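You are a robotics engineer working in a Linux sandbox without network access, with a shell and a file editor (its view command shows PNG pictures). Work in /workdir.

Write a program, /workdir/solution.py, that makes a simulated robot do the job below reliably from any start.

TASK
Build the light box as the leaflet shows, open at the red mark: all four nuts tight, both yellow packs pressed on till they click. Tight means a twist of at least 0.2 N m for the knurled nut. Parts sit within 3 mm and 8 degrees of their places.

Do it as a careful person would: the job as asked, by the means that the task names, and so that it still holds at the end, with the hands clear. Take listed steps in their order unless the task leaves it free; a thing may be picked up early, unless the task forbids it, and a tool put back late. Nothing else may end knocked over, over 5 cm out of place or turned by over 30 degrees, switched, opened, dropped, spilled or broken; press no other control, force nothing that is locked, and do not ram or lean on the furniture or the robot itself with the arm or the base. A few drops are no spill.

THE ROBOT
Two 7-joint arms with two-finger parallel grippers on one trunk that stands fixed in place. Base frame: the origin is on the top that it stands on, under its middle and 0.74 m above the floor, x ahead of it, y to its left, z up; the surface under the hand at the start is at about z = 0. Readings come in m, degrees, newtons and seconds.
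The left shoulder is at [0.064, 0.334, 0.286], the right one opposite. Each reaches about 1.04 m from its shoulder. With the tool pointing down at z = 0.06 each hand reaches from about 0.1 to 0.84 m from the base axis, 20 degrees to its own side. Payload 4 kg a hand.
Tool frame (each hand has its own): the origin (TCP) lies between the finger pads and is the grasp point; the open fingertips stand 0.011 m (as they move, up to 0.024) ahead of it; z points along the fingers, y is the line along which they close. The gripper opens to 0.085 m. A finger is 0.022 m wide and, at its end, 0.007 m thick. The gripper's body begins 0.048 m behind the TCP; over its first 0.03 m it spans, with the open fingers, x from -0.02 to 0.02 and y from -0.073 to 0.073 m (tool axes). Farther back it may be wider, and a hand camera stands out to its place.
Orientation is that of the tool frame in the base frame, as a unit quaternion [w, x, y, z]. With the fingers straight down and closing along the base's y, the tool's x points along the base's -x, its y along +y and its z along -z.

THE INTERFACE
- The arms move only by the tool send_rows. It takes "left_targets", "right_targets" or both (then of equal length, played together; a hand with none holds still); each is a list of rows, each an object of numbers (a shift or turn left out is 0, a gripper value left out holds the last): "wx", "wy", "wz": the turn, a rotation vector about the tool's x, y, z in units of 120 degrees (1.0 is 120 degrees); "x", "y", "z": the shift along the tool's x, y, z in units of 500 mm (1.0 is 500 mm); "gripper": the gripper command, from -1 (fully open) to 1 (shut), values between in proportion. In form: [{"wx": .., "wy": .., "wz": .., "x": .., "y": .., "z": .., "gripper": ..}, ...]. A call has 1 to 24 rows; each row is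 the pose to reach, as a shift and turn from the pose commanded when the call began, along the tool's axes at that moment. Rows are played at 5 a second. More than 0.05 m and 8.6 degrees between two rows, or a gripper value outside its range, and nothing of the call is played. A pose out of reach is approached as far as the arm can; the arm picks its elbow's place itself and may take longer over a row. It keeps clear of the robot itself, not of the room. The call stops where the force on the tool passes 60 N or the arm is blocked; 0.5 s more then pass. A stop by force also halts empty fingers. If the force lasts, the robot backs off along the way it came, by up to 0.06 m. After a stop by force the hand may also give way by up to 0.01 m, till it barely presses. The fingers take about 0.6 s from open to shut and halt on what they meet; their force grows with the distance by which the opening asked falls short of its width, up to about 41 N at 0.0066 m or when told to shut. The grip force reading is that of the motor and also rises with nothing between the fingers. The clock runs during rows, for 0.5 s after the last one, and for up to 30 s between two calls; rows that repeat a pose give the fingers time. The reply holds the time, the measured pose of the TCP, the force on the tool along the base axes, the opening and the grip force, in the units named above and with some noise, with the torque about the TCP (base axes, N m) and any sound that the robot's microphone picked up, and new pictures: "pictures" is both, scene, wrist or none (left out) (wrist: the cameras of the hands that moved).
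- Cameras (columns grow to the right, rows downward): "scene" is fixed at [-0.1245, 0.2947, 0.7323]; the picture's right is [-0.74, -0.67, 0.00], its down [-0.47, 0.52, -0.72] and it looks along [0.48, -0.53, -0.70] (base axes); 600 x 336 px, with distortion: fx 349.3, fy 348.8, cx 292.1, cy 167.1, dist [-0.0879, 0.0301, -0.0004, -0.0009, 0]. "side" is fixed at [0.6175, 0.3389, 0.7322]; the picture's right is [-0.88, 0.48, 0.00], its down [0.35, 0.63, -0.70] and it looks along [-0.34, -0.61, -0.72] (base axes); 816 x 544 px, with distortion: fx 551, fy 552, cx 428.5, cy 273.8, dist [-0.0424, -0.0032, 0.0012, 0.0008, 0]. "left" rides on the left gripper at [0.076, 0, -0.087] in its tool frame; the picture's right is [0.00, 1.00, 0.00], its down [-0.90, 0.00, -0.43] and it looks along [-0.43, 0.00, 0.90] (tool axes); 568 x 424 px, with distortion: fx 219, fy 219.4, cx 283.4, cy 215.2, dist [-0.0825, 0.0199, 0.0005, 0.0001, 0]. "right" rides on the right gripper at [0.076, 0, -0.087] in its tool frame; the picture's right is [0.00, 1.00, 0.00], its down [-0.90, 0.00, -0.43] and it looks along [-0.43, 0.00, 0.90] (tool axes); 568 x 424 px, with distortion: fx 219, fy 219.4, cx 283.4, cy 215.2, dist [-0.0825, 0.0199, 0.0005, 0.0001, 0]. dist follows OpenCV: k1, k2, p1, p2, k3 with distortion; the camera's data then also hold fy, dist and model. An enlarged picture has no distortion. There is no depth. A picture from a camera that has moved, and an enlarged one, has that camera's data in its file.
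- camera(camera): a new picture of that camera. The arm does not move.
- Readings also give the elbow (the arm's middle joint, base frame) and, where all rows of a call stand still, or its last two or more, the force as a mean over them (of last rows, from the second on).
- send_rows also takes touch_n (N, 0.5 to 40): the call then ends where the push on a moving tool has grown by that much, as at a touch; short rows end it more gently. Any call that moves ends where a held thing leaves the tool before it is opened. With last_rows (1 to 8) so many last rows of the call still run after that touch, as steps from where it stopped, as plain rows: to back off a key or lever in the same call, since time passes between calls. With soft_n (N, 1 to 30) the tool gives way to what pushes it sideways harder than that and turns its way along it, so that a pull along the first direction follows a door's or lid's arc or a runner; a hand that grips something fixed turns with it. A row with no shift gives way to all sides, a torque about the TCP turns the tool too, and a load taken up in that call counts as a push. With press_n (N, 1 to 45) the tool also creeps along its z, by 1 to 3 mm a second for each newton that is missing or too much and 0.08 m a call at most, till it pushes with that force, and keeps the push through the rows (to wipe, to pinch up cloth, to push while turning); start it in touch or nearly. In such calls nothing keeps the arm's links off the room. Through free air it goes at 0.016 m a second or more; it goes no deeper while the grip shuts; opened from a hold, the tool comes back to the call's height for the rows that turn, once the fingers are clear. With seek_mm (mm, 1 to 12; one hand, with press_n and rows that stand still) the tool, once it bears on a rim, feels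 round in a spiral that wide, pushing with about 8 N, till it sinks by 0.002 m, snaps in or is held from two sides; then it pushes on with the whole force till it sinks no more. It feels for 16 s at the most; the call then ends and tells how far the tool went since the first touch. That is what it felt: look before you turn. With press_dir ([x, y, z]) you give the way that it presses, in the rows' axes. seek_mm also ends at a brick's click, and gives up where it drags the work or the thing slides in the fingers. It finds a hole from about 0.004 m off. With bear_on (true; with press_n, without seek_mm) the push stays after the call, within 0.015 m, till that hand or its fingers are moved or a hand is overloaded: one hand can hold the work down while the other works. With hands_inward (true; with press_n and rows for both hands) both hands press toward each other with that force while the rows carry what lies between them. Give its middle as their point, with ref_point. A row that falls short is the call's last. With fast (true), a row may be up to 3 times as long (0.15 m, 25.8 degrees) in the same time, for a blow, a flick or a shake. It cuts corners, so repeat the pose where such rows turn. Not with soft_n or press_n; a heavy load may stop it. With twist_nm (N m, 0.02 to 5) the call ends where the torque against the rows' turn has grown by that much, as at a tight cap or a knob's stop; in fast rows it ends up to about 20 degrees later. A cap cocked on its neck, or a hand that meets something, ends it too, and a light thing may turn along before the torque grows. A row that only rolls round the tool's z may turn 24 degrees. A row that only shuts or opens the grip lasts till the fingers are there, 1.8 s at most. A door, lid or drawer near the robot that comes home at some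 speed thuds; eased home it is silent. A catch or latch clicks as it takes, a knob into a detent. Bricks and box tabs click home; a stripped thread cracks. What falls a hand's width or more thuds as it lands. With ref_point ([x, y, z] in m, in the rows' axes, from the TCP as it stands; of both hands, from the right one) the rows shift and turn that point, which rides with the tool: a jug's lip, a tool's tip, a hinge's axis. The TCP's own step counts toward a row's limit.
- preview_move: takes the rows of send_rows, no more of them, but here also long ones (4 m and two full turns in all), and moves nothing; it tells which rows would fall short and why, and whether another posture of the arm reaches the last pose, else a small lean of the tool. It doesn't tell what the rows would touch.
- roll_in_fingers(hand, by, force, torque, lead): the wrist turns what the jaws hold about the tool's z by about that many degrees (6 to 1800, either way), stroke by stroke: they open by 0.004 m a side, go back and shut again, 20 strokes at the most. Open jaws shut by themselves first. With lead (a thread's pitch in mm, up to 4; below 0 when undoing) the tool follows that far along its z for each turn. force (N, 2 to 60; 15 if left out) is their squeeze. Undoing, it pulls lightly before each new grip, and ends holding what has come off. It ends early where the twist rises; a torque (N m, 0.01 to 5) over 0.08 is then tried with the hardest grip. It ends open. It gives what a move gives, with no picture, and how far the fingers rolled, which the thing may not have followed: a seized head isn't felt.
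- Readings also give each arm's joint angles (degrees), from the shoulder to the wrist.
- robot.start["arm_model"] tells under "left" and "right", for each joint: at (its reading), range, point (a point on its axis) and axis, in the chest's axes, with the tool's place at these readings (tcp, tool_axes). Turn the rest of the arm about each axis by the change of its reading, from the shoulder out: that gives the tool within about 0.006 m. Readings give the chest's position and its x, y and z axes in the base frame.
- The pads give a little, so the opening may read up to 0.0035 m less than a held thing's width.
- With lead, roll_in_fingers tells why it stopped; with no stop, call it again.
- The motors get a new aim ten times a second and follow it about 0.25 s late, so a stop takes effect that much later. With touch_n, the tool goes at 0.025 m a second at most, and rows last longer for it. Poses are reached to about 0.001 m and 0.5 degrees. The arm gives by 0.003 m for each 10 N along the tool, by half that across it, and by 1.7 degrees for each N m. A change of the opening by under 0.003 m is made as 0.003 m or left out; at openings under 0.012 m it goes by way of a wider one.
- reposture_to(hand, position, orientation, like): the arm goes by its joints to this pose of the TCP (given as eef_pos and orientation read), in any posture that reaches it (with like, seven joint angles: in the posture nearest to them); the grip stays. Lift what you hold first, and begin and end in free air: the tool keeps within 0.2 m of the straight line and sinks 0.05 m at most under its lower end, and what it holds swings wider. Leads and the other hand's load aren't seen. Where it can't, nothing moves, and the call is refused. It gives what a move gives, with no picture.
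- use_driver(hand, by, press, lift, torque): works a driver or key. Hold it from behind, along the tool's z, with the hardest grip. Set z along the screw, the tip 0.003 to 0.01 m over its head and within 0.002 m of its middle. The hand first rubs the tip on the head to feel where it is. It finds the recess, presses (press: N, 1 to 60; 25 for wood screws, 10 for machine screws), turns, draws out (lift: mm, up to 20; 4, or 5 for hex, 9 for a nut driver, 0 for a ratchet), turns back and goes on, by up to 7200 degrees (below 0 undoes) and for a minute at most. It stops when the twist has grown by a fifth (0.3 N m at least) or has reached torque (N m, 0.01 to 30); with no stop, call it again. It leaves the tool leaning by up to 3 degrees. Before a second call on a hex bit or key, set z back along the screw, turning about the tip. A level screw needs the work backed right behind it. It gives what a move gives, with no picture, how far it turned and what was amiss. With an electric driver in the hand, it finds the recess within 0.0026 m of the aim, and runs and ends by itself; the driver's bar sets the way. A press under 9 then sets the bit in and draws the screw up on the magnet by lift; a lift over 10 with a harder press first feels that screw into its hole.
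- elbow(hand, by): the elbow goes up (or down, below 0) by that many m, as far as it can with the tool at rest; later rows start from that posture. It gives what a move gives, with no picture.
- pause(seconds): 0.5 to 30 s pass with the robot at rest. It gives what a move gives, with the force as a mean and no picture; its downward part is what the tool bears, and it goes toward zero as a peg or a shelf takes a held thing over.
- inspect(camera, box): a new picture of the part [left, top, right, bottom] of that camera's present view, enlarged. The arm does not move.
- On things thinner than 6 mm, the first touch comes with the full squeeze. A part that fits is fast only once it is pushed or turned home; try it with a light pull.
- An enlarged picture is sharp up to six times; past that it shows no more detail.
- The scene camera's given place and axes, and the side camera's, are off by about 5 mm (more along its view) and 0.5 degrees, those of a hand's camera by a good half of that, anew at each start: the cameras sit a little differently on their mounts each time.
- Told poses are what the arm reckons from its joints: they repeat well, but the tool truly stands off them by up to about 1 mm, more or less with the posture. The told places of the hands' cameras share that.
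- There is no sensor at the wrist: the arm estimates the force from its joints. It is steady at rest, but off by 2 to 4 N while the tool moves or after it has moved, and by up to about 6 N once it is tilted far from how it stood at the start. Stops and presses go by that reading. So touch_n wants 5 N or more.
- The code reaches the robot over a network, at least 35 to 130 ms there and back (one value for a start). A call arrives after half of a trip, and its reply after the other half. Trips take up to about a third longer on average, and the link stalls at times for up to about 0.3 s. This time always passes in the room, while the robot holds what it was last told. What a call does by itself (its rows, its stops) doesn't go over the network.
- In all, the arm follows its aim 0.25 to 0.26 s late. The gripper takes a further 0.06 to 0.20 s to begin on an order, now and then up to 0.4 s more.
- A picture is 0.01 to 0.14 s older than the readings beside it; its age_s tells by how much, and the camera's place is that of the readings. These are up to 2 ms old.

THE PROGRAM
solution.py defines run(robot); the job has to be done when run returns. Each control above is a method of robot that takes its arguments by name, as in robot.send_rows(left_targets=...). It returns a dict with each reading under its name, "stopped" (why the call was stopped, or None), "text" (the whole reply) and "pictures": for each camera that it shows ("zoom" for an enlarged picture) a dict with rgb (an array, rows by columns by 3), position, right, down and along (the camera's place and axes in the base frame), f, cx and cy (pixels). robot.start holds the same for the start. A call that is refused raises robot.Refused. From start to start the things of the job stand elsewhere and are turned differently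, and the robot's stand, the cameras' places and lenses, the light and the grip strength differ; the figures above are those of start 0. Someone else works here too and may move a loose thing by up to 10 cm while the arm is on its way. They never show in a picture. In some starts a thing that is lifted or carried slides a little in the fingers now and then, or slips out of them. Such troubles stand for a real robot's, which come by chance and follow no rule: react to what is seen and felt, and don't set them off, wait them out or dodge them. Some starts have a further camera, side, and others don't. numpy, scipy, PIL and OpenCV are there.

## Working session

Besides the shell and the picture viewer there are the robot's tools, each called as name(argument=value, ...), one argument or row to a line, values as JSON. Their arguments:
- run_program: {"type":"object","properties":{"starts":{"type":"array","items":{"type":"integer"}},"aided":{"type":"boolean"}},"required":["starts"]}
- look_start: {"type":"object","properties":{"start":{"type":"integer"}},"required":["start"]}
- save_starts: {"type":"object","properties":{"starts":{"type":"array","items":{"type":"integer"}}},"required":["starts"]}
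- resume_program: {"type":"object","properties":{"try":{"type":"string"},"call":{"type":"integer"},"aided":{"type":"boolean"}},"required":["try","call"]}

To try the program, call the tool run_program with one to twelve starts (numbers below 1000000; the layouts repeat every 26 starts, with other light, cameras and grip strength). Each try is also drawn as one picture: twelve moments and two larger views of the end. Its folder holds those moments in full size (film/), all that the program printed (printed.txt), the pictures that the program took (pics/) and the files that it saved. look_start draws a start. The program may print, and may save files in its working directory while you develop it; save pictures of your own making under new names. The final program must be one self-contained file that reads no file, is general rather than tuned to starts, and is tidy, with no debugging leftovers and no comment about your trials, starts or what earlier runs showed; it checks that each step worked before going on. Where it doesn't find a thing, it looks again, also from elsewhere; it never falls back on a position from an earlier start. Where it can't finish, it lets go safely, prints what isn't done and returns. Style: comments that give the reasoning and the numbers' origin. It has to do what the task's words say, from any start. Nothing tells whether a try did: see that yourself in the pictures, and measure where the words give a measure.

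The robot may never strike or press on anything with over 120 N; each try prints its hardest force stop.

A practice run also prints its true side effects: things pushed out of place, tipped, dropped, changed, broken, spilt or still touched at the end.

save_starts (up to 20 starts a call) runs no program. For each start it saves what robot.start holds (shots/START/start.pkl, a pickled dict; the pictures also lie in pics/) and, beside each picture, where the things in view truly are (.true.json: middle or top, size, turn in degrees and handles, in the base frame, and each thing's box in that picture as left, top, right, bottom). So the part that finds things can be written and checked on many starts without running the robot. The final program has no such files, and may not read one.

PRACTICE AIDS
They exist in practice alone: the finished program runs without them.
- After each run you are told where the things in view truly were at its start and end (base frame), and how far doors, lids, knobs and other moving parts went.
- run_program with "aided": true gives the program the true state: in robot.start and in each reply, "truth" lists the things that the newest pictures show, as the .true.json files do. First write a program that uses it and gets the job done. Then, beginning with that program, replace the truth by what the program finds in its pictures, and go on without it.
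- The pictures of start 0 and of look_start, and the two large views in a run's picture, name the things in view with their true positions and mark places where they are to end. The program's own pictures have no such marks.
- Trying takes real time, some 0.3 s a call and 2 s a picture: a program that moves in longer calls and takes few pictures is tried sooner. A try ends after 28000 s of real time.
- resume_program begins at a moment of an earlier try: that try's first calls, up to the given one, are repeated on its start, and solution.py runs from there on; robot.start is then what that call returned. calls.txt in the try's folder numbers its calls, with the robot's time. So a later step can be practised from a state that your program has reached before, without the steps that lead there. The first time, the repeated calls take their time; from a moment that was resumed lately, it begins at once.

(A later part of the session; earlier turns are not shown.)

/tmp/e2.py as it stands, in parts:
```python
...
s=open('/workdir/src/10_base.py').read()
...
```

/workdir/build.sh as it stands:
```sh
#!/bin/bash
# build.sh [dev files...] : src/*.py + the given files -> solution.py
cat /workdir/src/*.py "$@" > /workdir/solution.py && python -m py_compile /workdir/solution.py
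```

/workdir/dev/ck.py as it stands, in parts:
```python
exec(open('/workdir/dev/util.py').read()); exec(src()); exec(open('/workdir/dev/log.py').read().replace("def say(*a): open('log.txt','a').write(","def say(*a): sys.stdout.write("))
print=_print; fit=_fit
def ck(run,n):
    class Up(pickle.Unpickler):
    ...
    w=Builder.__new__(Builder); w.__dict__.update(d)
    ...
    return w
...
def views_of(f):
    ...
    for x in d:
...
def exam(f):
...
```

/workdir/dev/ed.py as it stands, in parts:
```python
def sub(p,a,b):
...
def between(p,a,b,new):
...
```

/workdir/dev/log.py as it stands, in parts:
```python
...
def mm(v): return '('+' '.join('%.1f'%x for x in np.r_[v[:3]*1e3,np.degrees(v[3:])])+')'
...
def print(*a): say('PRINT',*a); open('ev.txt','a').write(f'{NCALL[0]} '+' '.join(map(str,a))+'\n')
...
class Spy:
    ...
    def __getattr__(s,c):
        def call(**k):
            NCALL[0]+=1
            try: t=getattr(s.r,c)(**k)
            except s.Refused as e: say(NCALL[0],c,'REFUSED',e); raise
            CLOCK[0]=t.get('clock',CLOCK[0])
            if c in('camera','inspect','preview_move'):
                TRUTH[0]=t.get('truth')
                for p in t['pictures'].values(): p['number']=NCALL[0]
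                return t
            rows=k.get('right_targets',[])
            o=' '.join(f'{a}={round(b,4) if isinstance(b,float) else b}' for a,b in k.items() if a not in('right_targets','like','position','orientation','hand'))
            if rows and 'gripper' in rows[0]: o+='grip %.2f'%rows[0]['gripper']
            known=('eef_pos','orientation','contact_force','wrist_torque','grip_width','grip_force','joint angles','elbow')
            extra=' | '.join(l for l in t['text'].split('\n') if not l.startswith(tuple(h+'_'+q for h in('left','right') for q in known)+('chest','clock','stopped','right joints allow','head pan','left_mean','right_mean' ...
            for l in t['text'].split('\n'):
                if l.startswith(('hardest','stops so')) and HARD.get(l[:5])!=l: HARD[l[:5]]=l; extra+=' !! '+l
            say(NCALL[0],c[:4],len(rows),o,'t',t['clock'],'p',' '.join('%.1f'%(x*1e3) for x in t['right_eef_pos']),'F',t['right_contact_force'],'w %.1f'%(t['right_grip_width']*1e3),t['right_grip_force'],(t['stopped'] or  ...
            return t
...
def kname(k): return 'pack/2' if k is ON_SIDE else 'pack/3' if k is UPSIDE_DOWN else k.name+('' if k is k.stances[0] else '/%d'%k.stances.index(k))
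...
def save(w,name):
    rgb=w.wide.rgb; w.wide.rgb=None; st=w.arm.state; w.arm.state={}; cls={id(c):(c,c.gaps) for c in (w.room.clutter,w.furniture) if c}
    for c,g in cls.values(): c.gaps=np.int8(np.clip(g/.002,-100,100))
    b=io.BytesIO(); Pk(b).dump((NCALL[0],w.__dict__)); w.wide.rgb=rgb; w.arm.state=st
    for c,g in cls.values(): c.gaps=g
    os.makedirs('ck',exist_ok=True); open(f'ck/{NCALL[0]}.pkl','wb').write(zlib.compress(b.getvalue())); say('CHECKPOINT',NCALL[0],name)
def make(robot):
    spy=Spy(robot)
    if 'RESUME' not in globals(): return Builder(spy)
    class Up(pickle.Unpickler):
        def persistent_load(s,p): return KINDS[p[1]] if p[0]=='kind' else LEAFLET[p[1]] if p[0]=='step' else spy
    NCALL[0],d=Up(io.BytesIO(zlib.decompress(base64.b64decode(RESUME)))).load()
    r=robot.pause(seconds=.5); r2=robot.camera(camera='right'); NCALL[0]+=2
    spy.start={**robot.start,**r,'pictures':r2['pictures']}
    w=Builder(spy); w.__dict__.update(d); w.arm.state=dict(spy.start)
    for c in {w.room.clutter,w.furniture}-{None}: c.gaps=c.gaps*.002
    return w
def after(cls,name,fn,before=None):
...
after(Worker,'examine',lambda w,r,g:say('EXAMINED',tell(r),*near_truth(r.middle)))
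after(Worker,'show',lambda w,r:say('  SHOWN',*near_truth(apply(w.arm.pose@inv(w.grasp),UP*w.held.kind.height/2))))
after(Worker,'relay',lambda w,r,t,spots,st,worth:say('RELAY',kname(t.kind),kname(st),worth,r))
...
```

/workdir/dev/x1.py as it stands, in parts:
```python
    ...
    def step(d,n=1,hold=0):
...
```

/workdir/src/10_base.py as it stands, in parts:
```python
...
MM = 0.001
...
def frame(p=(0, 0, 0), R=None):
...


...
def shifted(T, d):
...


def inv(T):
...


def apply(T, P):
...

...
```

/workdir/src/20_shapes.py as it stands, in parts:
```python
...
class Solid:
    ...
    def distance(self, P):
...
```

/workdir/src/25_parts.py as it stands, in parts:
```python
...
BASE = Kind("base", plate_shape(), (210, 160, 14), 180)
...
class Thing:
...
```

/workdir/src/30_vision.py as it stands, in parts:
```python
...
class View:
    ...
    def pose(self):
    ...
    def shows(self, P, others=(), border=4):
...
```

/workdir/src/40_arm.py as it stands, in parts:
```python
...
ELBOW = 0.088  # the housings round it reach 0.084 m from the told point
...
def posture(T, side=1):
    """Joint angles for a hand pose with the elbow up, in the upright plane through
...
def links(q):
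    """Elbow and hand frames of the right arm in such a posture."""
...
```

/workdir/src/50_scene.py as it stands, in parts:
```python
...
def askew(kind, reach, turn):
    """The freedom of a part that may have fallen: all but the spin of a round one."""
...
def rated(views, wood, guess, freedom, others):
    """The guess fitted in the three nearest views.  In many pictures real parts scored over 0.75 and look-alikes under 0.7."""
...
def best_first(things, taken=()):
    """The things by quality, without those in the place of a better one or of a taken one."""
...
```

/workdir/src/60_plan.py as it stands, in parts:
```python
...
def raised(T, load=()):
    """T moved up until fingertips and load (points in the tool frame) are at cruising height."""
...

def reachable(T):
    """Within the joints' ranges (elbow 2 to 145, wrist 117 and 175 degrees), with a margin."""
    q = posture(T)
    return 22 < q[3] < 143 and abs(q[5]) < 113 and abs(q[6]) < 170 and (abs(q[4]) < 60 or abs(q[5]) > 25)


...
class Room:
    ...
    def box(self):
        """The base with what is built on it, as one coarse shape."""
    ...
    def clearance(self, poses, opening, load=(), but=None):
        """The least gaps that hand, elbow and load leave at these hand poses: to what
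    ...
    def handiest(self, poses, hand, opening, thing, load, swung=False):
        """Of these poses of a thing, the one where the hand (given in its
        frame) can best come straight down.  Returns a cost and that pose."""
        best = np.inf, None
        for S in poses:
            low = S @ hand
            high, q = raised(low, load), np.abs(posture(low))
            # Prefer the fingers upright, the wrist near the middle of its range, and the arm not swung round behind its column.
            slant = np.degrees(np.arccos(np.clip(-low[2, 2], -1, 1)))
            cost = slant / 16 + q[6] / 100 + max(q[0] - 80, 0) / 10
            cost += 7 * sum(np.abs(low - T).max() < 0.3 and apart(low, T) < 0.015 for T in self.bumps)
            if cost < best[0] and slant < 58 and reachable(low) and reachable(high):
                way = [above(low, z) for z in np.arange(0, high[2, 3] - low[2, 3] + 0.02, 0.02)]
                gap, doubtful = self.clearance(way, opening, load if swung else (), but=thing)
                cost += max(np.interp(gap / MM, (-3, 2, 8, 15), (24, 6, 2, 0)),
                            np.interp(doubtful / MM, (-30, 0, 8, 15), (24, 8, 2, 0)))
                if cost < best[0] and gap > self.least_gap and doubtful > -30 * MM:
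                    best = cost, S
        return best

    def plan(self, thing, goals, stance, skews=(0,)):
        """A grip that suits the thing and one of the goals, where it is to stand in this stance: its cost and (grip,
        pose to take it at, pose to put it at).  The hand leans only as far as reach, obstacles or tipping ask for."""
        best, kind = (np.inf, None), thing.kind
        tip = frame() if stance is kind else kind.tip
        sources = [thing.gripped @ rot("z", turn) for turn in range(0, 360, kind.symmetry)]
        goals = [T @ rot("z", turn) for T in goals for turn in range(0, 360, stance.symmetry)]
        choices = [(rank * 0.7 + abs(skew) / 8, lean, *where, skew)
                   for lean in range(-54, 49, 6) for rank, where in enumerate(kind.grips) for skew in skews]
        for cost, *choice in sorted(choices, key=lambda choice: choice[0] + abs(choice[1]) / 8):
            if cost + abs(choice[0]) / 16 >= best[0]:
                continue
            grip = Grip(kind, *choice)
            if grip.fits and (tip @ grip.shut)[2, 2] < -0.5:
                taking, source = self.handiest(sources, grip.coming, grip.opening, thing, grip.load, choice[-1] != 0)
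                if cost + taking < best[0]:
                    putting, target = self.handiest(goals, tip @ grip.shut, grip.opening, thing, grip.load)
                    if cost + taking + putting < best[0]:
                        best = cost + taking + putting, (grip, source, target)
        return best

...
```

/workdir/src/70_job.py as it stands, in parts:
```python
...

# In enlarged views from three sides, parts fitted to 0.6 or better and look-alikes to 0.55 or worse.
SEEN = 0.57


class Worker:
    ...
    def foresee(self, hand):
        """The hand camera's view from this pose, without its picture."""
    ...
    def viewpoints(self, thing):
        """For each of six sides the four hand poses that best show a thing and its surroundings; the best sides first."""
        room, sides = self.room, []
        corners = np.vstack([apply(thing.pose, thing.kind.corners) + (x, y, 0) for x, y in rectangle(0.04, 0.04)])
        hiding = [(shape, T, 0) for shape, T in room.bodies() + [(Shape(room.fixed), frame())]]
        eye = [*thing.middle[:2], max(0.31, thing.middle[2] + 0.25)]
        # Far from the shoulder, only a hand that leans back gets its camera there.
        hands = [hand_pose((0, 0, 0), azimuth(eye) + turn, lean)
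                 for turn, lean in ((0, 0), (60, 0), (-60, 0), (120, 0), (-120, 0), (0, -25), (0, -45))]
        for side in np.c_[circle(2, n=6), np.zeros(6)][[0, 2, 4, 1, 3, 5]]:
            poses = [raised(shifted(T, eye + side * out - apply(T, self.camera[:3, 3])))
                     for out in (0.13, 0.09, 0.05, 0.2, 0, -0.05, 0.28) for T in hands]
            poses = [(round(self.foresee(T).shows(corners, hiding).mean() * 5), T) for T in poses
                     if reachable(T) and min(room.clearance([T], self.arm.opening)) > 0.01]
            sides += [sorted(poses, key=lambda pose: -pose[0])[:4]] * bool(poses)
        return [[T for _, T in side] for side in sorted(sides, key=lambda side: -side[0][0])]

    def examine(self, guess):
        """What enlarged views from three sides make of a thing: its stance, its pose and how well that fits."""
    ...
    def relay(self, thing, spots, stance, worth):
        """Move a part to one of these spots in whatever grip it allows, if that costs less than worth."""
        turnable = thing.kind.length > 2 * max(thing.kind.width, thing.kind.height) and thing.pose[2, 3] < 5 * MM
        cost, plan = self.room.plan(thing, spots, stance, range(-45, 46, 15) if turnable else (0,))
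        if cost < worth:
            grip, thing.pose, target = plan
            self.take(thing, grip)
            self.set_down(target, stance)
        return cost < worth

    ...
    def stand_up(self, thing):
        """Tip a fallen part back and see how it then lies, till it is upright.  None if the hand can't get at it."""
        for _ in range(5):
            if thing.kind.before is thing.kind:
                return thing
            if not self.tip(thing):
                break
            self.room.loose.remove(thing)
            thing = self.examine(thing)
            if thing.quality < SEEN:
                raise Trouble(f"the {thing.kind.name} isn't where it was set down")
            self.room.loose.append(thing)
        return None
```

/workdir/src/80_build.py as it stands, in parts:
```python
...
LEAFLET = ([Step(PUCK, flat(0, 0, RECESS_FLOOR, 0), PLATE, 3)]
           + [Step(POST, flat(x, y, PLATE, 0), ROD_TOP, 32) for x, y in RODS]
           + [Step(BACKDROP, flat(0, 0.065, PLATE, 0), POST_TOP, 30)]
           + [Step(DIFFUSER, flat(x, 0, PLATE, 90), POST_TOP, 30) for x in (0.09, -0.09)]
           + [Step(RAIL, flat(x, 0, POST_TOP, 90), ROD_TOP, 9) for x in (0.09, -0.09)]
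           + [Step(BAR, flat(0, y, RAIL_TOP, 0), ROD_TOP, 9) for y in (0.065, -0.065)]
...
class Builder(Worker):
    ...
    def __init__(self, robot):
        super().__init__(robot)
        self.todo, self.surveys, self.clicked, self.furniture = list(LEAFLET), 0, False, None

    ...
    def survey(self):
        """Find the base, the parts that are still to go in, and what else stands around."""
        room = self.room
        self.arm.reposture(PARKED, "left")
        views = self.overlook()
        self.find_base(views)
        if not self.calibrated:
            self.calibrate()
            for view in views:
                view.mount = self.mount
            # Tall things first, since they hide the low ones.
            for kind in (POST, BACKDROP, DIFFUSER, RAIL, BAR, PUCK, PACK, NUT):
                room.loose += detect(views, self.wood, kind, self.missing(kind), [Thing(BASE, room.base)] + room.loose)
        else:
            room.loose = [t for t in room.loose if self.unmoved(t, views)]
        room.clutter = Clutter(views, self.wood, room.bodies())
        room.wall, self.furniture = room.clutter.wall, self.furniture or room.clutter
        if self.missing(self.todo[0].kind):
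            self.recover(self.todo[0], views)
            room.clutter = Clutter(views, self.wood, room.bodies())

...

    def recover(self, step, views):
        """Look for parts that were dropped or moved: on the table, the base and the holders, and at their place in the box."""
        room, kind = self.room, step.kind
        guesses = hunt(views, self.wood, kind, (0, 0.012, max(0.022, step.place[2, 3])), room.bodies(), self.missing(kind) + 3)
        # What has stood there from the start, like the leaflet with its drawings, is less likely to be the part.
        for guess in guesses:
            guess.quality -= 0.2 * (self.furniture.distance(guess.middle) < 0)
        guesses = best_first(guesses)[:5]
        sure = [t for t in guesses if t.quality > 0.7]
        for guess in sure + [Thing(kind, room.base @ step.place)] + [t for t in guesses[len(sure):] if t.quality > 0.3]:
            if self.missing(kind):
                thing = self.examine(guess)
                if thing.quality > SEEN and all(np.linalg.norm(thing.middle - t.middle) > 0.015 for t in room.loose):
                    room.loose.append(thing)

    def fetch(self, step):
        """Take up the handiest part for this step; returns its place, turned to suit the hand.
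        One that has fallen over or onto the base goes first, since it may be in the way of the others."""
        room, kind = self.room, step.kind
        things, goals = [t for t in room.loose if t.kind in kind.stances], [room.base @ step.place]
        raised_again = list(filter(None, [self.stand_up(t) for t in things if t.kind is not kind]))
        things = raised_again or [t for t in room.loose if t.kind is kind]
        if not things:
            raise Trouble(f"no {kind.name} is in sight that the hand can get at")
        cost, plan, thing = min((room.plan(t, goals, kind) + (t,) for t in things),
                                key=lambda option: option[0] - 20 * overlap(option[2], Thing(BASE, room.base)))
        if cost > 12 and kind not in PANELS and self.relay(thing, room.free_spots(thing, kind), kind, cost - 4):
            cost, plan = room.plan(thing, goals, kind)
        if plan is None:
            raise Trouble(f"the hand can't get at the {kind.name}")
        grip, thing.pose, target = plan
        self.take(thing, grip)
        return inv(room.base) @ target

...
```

View /workdir/view/s1.png

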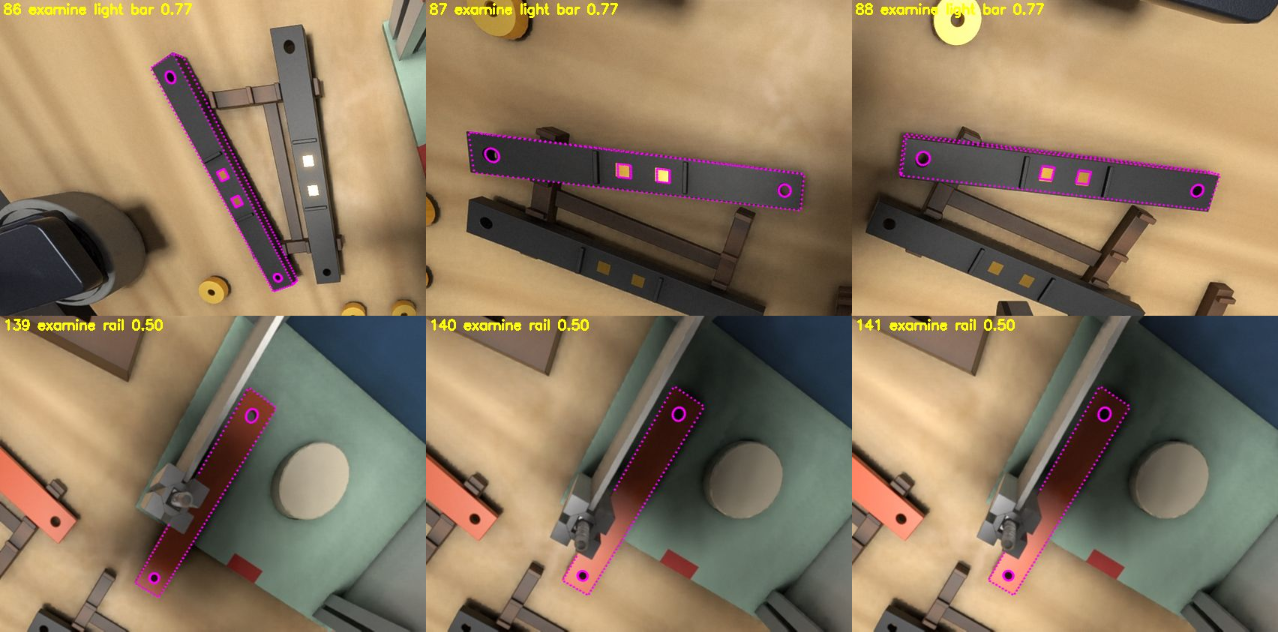

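```bash
cd /workdir && cat > /tmp/e3.py <<'EOF'
exec(open('/workdir/dev/ed.py').read())
sub('src/60_plan.py','''def reachable(T):
    """Within the joints' ranges (elbow 2 to 145, wrist 117 and 175 degrees), with a margin."""
    q = posture(T)
    return 22 < q[3] < 143 and abs(q[5]) < 113 and abs(q[6]) < 170 and (abs(q[4]) < 60 or abs(q[5]) > 25)
''','''def reachable(*poses):
    """Within the joints' ranges (elbow 2 to 145, wrist 117 and 175 degrees), with a margin.  The wrist
    mustn't flip over between the poses: rows would run it into its stop and then swing the elbow out."""
    angles = [posture(T) for T in poses]
    return np.ptp(angles, axis=0).max() < 90 and all(
        22 < q[3] < 143 and abs(q[5]) < 113 and abs(q[6]) < 170 and (abs(q[4]) < 60 or abs(q[5]) > 25) for q in angles)
''')
sub('src/60_plan.py','slant < 58 and reachable(low) and reachable(high):','slant < 58 and reachable(low, high):')
sub('src/60_plan.py','''    def plan(self, thing, goals, stance, skews=(0,)):''','''    def plan(self, thing, goals, stance, anyhow=False):''')
sub('src/60_plan.py','''        choices = [(rank * 0.7 + abs(skew) / 8, lean, *where, skew)
                   for lean in range(-54, 49, 6) for rank, where in enumerate(kind.grips) for skew in skews]
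''','''        # Just to be moved, a part may be held by its very end, and a long one on the table turned by the closing jaws.
        end = 6 if kind.round else kind.length / MM / 2 - 4
        grips = list(kind.grips) + [(end * k, 0) for k in (0.7, -0.7, 1, -1)] * (anyhow and stance is kind)
        turnable = anyhow and kind.length > 2 * max(kind.width, kind.height) and thing.pose[2, 3] < 5 * MM
        choices = [(rank * 0.7 + abs(skew) / 8, lean, *where, skew) for lean in range(-54, 49, 6)
                   for rank, where in enumerate(grips) for skew in (range(-45, 46, 15) if turnable else (0,))]
''')
sub('src/70_job.py','''        turnable = thing.kind.length > 2 * max(thing.kind.width, thing.kind.height) and thing.pose[2, 3] < 5 * MM
        cost, plan = self.room.plan(thing, spots, stance, range(-45, 46, 15) if turnable else (0,))
''','''        cost, plan = self.room.plan(thing, spots, stance, anyhow=True)
''')
sub('src/70_job.py','''            poses = [raised(shifted(T, eye + side * out - apply(T, self.camera[:3, 3])))
                     for out in (0.13, 0.09, 0.05, 0.2, 0, -0.05, 0.28) for T in hands]
            poses = [(round(self.foresee(T).shows(corners, hiding).mean() * 5), T) for T in poses
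                     if reachable(T) and min(room.clearance([T], self.arm.opening)) > 0.01]
''','''            poses = [(out, raised(shifted(T, eye + side * out - apply(T, self.camera[:3, 3]))))
                     for out in (0.13, 0.09, 0.05, 0.2, 0, -0.05, 0.28) for T in hands]
            # Views from straight above are all alike, so together they wouldn't tell the height.
            poses = [(round(self.foresee(T).shows(corners, hiding).mean() * 5) - (out <= 0), T) for out, T in poses
                     if reachable(T) and min(room.clearance([T], self.arm.opening)) > 0.01]
''')
sub('src/70_job.py','''# In enlarged views from three sides, parts fitted to 0.6 or better and look-alikes to 0.55 or worse.
SEEN = 0.57
''','''# In enlarged views from three sides a part fits to over 0.6, or to about 0.5 in
# deep shadow or against a pattern.  Look-alikes such as empty holders stay under 0.45.
SEEN, LIKELY = 0.57, 0.45
''')
sub('src/70_job.py','if thing.quality < SEEN:','if thing.quality < LIKELY:')
between('src/80_build.py','    def recover(self, step, views):','    def fetch(self, step):','''    def doubted(self, thing):
        """The thing, marked down if it lies inside a known body, or if it has been
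        there from the start, like a bottle of its colour or a drawing on the leaflet."""
        views, bodies = self.at_first
        old = rated(views, self.wood, thing, askew(thing.kind, 3 * MM, 3), bodies).quality > LIKELY
        P = apply(thing.pose, np.vstack([thing.kind.skin, thing.kind.skin * [1, 1, 0.5]]))
        inside = any(s.distance(apply(inv(T), P)).min() < -3 * MM for shape, T in self.room.bodies() for s in shape.solids)
        return Thing(thing.kind, thing.pose, thing.quality - 0.25 * old - 0.5 * inside)

    def recover(self, step, views):
        """Look for parts that were dropped or moved: on the table, the base and the holders, and at their place in the box."""
        room, kind, missing = self.room, step.kind, self.missing(step.kind)
        guesses = hunt(views, self.wood, kind, (0, 0.012, max(0.022, step.place[2, 3])), room.bodies(), missing + 3)
        guesses = best_first(map(self.doubted, guesses))[:5]
        sure, found = [t for t in guesses if t.quality > 0.7], []
        for guess in sure + [Thing(kind, room.base @ step.place, 0)] + [t for t in guesses[len(sure):] if t.quality > 0.3]:
            if sum(t.quality > SEEN for t in found) < missing:
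                found = best_first(found + [self.doubted(self.examine(guess))])
        room.loose += [t for t in found if t.quality > LIKELY][:missing]

''')
sub('src/80_build.py','self.todo, self.surveys, self.clicked, self.furniture = list(LEAFLET), 0, False, None','self.todo, self.surveys, self.clicked, self.at_first = list(LEAFLET), 0, False, None')
sub('src/80_build.py','''[Thing(BASE, room.base)] + room.loose)
''','''[Thing(BASE, room.base)] + room.loose)
            self.at_first = views, room.bodies()
''')
sub('src/80_build.py','room.wall, self.furniture = room.clutter.wall, self.furniture or room.clutter','room.wall = room.clutter.wall')
sub('dev/log.py',"cls={id(c):(c,c.gaps) for c in (w.room.clutter,w.furniture) if c}","cls={id(c):(c,c.gaps) for c in (w.room.clutter,) if c}; af=w.at_first; w.at_first=af and ([],af[1])")
sub('dev/log.py',"w.wide.rgb=rgb; w.arm.state=st\n","w.wide.rgb=rgb; w.arm.state=st; w.at_first=af\n")
sub('dev/log.py',"{w.room.clutter,w.furniture}-{None}","{w.room.clutter}-{None}")
sub('dev/log.py',"            say(NCALL[0],c[:4],len(rows)","""            w_,x_,y_,z_=t['right_orientation']; off=np.linalg.norm(links(posture(frame(t['right_eef_pos'],Rotation.from_quat([x_,y_,z_,w_]).as_matrix())))[0][:3,3]-t['right_elbow'])
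            if off>.05 and NCALL[0]>1: extra+=' ELBOW %.0f %s'%(off*1e3,t['right_joint angles'])
            say(NCALL[0],c[:4],len(rows)""")
sub('dev/log.py',"after(Worker,'show',","after(Builder,'doubted',lambda w,r,t:sys._getframe(2).f_code.co_name=='recover' and say('DOUBTED %.2f'%r.quality))\nafter(Worker,'show',")
EOF
python /tmp/e3.py && ./build.sh && cat > dev/t_doubt.py <<'EOF'
exec(open('/workdir/dev/ck.py').read())
say=lambda *a:None
hunt=_hunt
for run in sys.argv[1:]:
    r='runs/'+run; w0=ck(run,min(int(x[:-4]) for x in os.listdir(r+'/ck')))
    v0,_=views_of(sorted(glob.glob(f'{r}/views*.pkl'),key=lambda s:int(s.split('views')[-1][:-4]))[0])
    for v in v0: v.mount=w0.mount
    w0.at_first=v0,w0.room.bodies(); out=[]
    for f in sorted(glob.glob(r+'/exam*.pkl'),key=lambda s:int(s.split('exam')[-1][:-4]))[:16]:
        vs,wood,g,bodies,truth=exam(f)
        t=hunt(vs,wood,g.kind,np.unique(np.maximum(g.pose[2,3]+np.array([-.01,0,.01]),0)),bodies,1,[g])[0]
        w0.room.bodies=lambda:bodies
        real=any(np.linalg.norm(x['centre']-t.middle)<.012 and t.kind.name.split()[-1] in x['name'] for x in truth or [])
        if t.quality>.35 or real: out.append('%s%s %.2f>%.2f'%('*'*real,kname(t.kind),t.quality,w0.doubted(t).quality)+('' if real else mm(t.middle)))
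    print(run,*out,sep=' | ',flush=True)
EOF
export OMP_NUM_THREADS=1 OPENBLAS_NUM_THREADS=1; (timeout 570 python dev/t_doubt.py 037_start12 036_start10 037_start21 037_start15 > /tmp/a.txt 2>&1 &  timeout 570 python dev/t_doubt.py 032_start18 032_start20 037_start16 034_start22 037_start13 > /tmp/b.txt 2>&1; wait); cat /tmp/a.txt /tmp/b.txt | sed 's/\.[0-9])/)/g'
```

```text
037_start12 | puck 0.85>0.85(418.2 -476.8 13) | *post/1 0.81>0.81 | *post 0.87>0.87 | *post 0.80>0.80 | *light bar 0.96>0.96 | pack/1 0.49>0.24(425.7 153.9 42) | pack/1 0.59>0.34(425.9 153.3 43) | pack/1 0.39>0.39(489.2 125.5 187) | pack/1 0.54>0.29(424.9 153.1 40) | pack 0.64>0.14(486.9 -392.8 145) | pack/1 0.52>0.52(535.5 -476.1 25)
036_start10 | puck/1 0.36>0.11(541.0 144.1 38) | puck/1 0.47>0.22(586.4 -89.3 68) | puck/1 0.40>0.15(564.4 141.5 40) | puck/1 0.43>0.18(588.8 -94.8 72) | puck/1 0.37>0.12(584.8 -139.0 51) | puck/1 0.43>0.18(534.7 142.0 34) | puck 0.42>0.17(597.3 -103.8 41) | puck/1 0.45>0.45(622.1 -90.1 43)
037_start21 | *post/1 0.89>0.89 | *post 0.68>0.68 | *backdrop 0.90>0.65 | *rail 0.50>0.50 | *rail 0.45>0.45 | *rail 0.48>0.48 | *rail 0.51>0.51 | *rail 0.46>0.46
037_start15 | *puck/1 0.85>0.85 | *puck 0.77>0.77 | post 0.72>0.72(421.0 -286.4 65) | *post 0.83>0.83 | *post/1 0.83>0.83 | *post/1 0.88>0.88 | *rail 0.94>0.94 | pack/1 0.46>0.21(424.6 454.9 44) | pack 0.90>0.90(338.3 -270.2 9)
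032_start18 | *puck 0.85>0.85 | *post/1 0.56>0.56 | post 0.40>0.15(588.7 18.8 68) | *post/1 0.96>0.96
032_start20 | *puck 0.82>0.82 | post/1 0.36>0.11(168.4 48.8 13) | post/1 0.40>0.15(191.9 -46.6 34) | *post 0.44>0.44 | *post 0.52>0.52 | post/1 0.38>0.13(592.6 330.8 14) | post/1 0.38>0.13(538.4 -47.2 20) | *post 0.51>0.51 | post/1 0.36>0.11(230.1 -143.4 27)
037_start16 | *post/1 0.81>0.81 | *post/1 0.80>0.80 | *post/1 0.89>0.89 | *post 0.92>0.92 | *rail 0.91>0.91 | *light bar 0.94>0.94 | *nut/1 0.56>0.56 | nut/1 0.92>0.67(459.9 -185.2 42) | *nut/1 0.65>0.65 | nut/2 0.70>0.70(254.1 -175.3 7) | *nut 0.93>0.93 | *nut 0.78>0.78
034_start22 | *puck 0.74>0.74 | *post/1 0.92>0.92 | post 0.93>0.93(240.7 -261.0 54) | *rail 0.93>0.68 | *light bar 0.96>0.96
037_start13 | *post/1 0.76>0.76 | *post 0.70>0.70 | *post/1 0.76>0.76 | post 0.79>0.79(121.0 69.5 55) | *rail 0.74>0.49 | *light bar 0.89>0.64 | *light bar 0.98>0.98 | nut 0.71>0.46(296.3 -448.7 8) | *nut 0.69>0.44
```

```bash
cd /workdir && ls && ls src dev && wc -l src/* && grep -n "def doubted" -A45 src/*.py
```

```text
__pycache__
build.sh
dev
fits
pics
resume.sh
runs
shots
solution.py
src
start0
view
dev:
ck.py
cl.sh
colstat.py
ed.py
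ev.sh
fits.py
h1.py
inj.py
layouts.py
layouts.txt
lib0.py
log.py
neg.py
sheet.py
steps.py
sv.py
t_cal.py
t_cov2.py
t_cover.py
t_det.py
t_dims.py
t_dims2.py
t_doubt.py
t_exam.py
t_gauge.py
t_h1.py
t_hunt.py
t_lean.py
t_plan.py
t_reach.py
t_self.py
t_spots.py
t_tip.py
t_tip2.py
t_vp.py
t_why.py
t_why2.py
topdown.py
util.py
x1.py
x10.py
x11.py
x12.py
x13.py
x14.py
x15.py
x16.py
x17.py
x18.py
x19.py
x2.py
x3.py
x4.py
x5.py
x6.py
x7.py
x8.py
x9.py

src:
10_base.py
20_shapes.py
25_parts.py
30_vision.py
40_arm.py
50_scene.py
60_plan.py
70_job.py
80_build.py
  102 src/10_base.py
   83 src/20_shapes.py
  194 src/25_parts.py
  182 src/30_vision.py
  131 src/40_arm.py
  203 src/50_scene.py
  175 src/60_plan.py
  319 src/70_job.py
  343 src/80_build.py
 1732 total
src/80_build.py:99:    def doubted(self, thing):
src/80_build.py-100-        """The thing, marked down if it lies inside a known body, or if it has been
src/80_build.py-101-        there from the start, like a bottle of its colour or a drawing on the leaflet."""
src/80_build.py-102-        views, bodies = self.at_first
src/80_build.py-103-        old = rated(views, self.wood, thing, askew(thing.kind, 3 * MM, 3), bodies).quality > LIKELY
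src/80_build.py-104-        P = apply(thing.pose, np.vstack([thing.kind.skin, thing.kind.skin * [1, 1, 0.5]]))
src/80_build.py-105-        inside = any(s.distance(apply(inv(T), P)).min() < -3 * MM for shape, T in self.room.bodies() for s in shape.solids)
src/80_build.py-106-        return Thing(thing.kind, thing.pose, thing.quality - 0.25 * old - 0.5 * inside)
src/80_build.py-107-
src/80_build.py-108-    def recover(self, step, views):
src/80_build.py-109-        """Look for parts that were dropped or moved: on the table, the base and the holders, and at their place in the box."""
src/80_build.py-110-        room, kind, missing = self.room, step.kind, self.missing(step.kind)
src/80_build.py-111-        guesses = hunt(views, self.wood, kind, (0, 0.012, max(0.022, step.place[2, 3])), room.bodies(), missing + 3)
src/80_build.py-112-        guesses = best_first(map(self.doubted, guesses))[:5]
src/80_build.py-113-        sure, found = [t for t in guesses if t.quality > 0.7], []
src/80_build.py-114-        for guess in sure + [Thing(kind, room.base @ step.place, 0)] + [t for t in guesses[len(sure):] if t.quality > 0.3]:
src/80_build.py-115-            if sum(t.quality > SEEN for t in found) < missing:
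src/80_build.py-116-                found = best_first(found + [self.doubted(self.examine(guess))])
src/80_build.py-117-        room.loose += [t for t in found if t.quality > LIKELY][:missing]
src/80_build.py-118-
src/80_build.py-119-    def fetch(self, step):
src/80_build.py-120-        """Take up the handiest part for this step; returns its place, turned to suit the hand.
src/80_build.py-121-        One that has fallen over or onto the base goes first, since it may be in the way of the others."""
src/80_build.py-122-        room, kind = self.room, step.kind
src/80_build.py-123-        things, goals = [t for t in room.loose if t.kind in kind.stances], [room.base @ step.place]
src/80_build.py-124-        raised_again = list(filter(None, [self.stand_up(t) for t in things if t.kind is not kind]))
src/80_build.py-125-        things = raised_again or [t for t in room.loose if t.kind is kind]
src/80_build.py-126-        if not things:
src/80_build.py-127-            raise Trouble(f"no {kind.name} is in sight that the hand can get at")
src/80_build.py-128-        cost, plan, thing = min((room.plan(t, goals, kind) + (t,) for t in things),
src/80_build.py-129-                                key=lambda option: option[0] - 20 * overlap(option[2], Thing(BASE, room.base)))
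src/80_build.py-130-        if cost > 12 and kind not in PANELS and self.relay(thing, room.free_spots(thing, kind), kind, cost - 4):
src/80_build.py-131-            cost, plan = room.plan(thing, goals, kind)
src/80_build.py-132-        if plan is None:
src/80_build.py-133-            raise Trouble(f"the hand can't get at the {kind.name}")
src/80_build.py-134-        grip, thing.pose, target = plan
src/80_build.py-135-        self.take(thing, grip)
src/80_build.py-136-        return inv(room.base) @ target
src/80_build.py-137-
src/80_build.py-138-    def guide(self, kind, place):
src/80_build.py-139-        """What leads the part to its place: the recess, the bar, or the rod or post at the camera's end.
src/80_build.py-140-        Returns its shape, its pose on the base, points that the camera must see, and its play."""
src/80_build.py-141-        if kind is PUCK:
src/80_build.py-142-            return RECESS, frame(), RECESS.points[::6, 0], on_table(3 * MM)
src/80_build.py-143-        if kind is PACK:
src/80_build.py-144-            return BAR.shape, shifted(place, -UP * BAR.height), PACK.corners[::2] * 1.2 + UP * BAR.height, on_table(3 * MM, 1)
```

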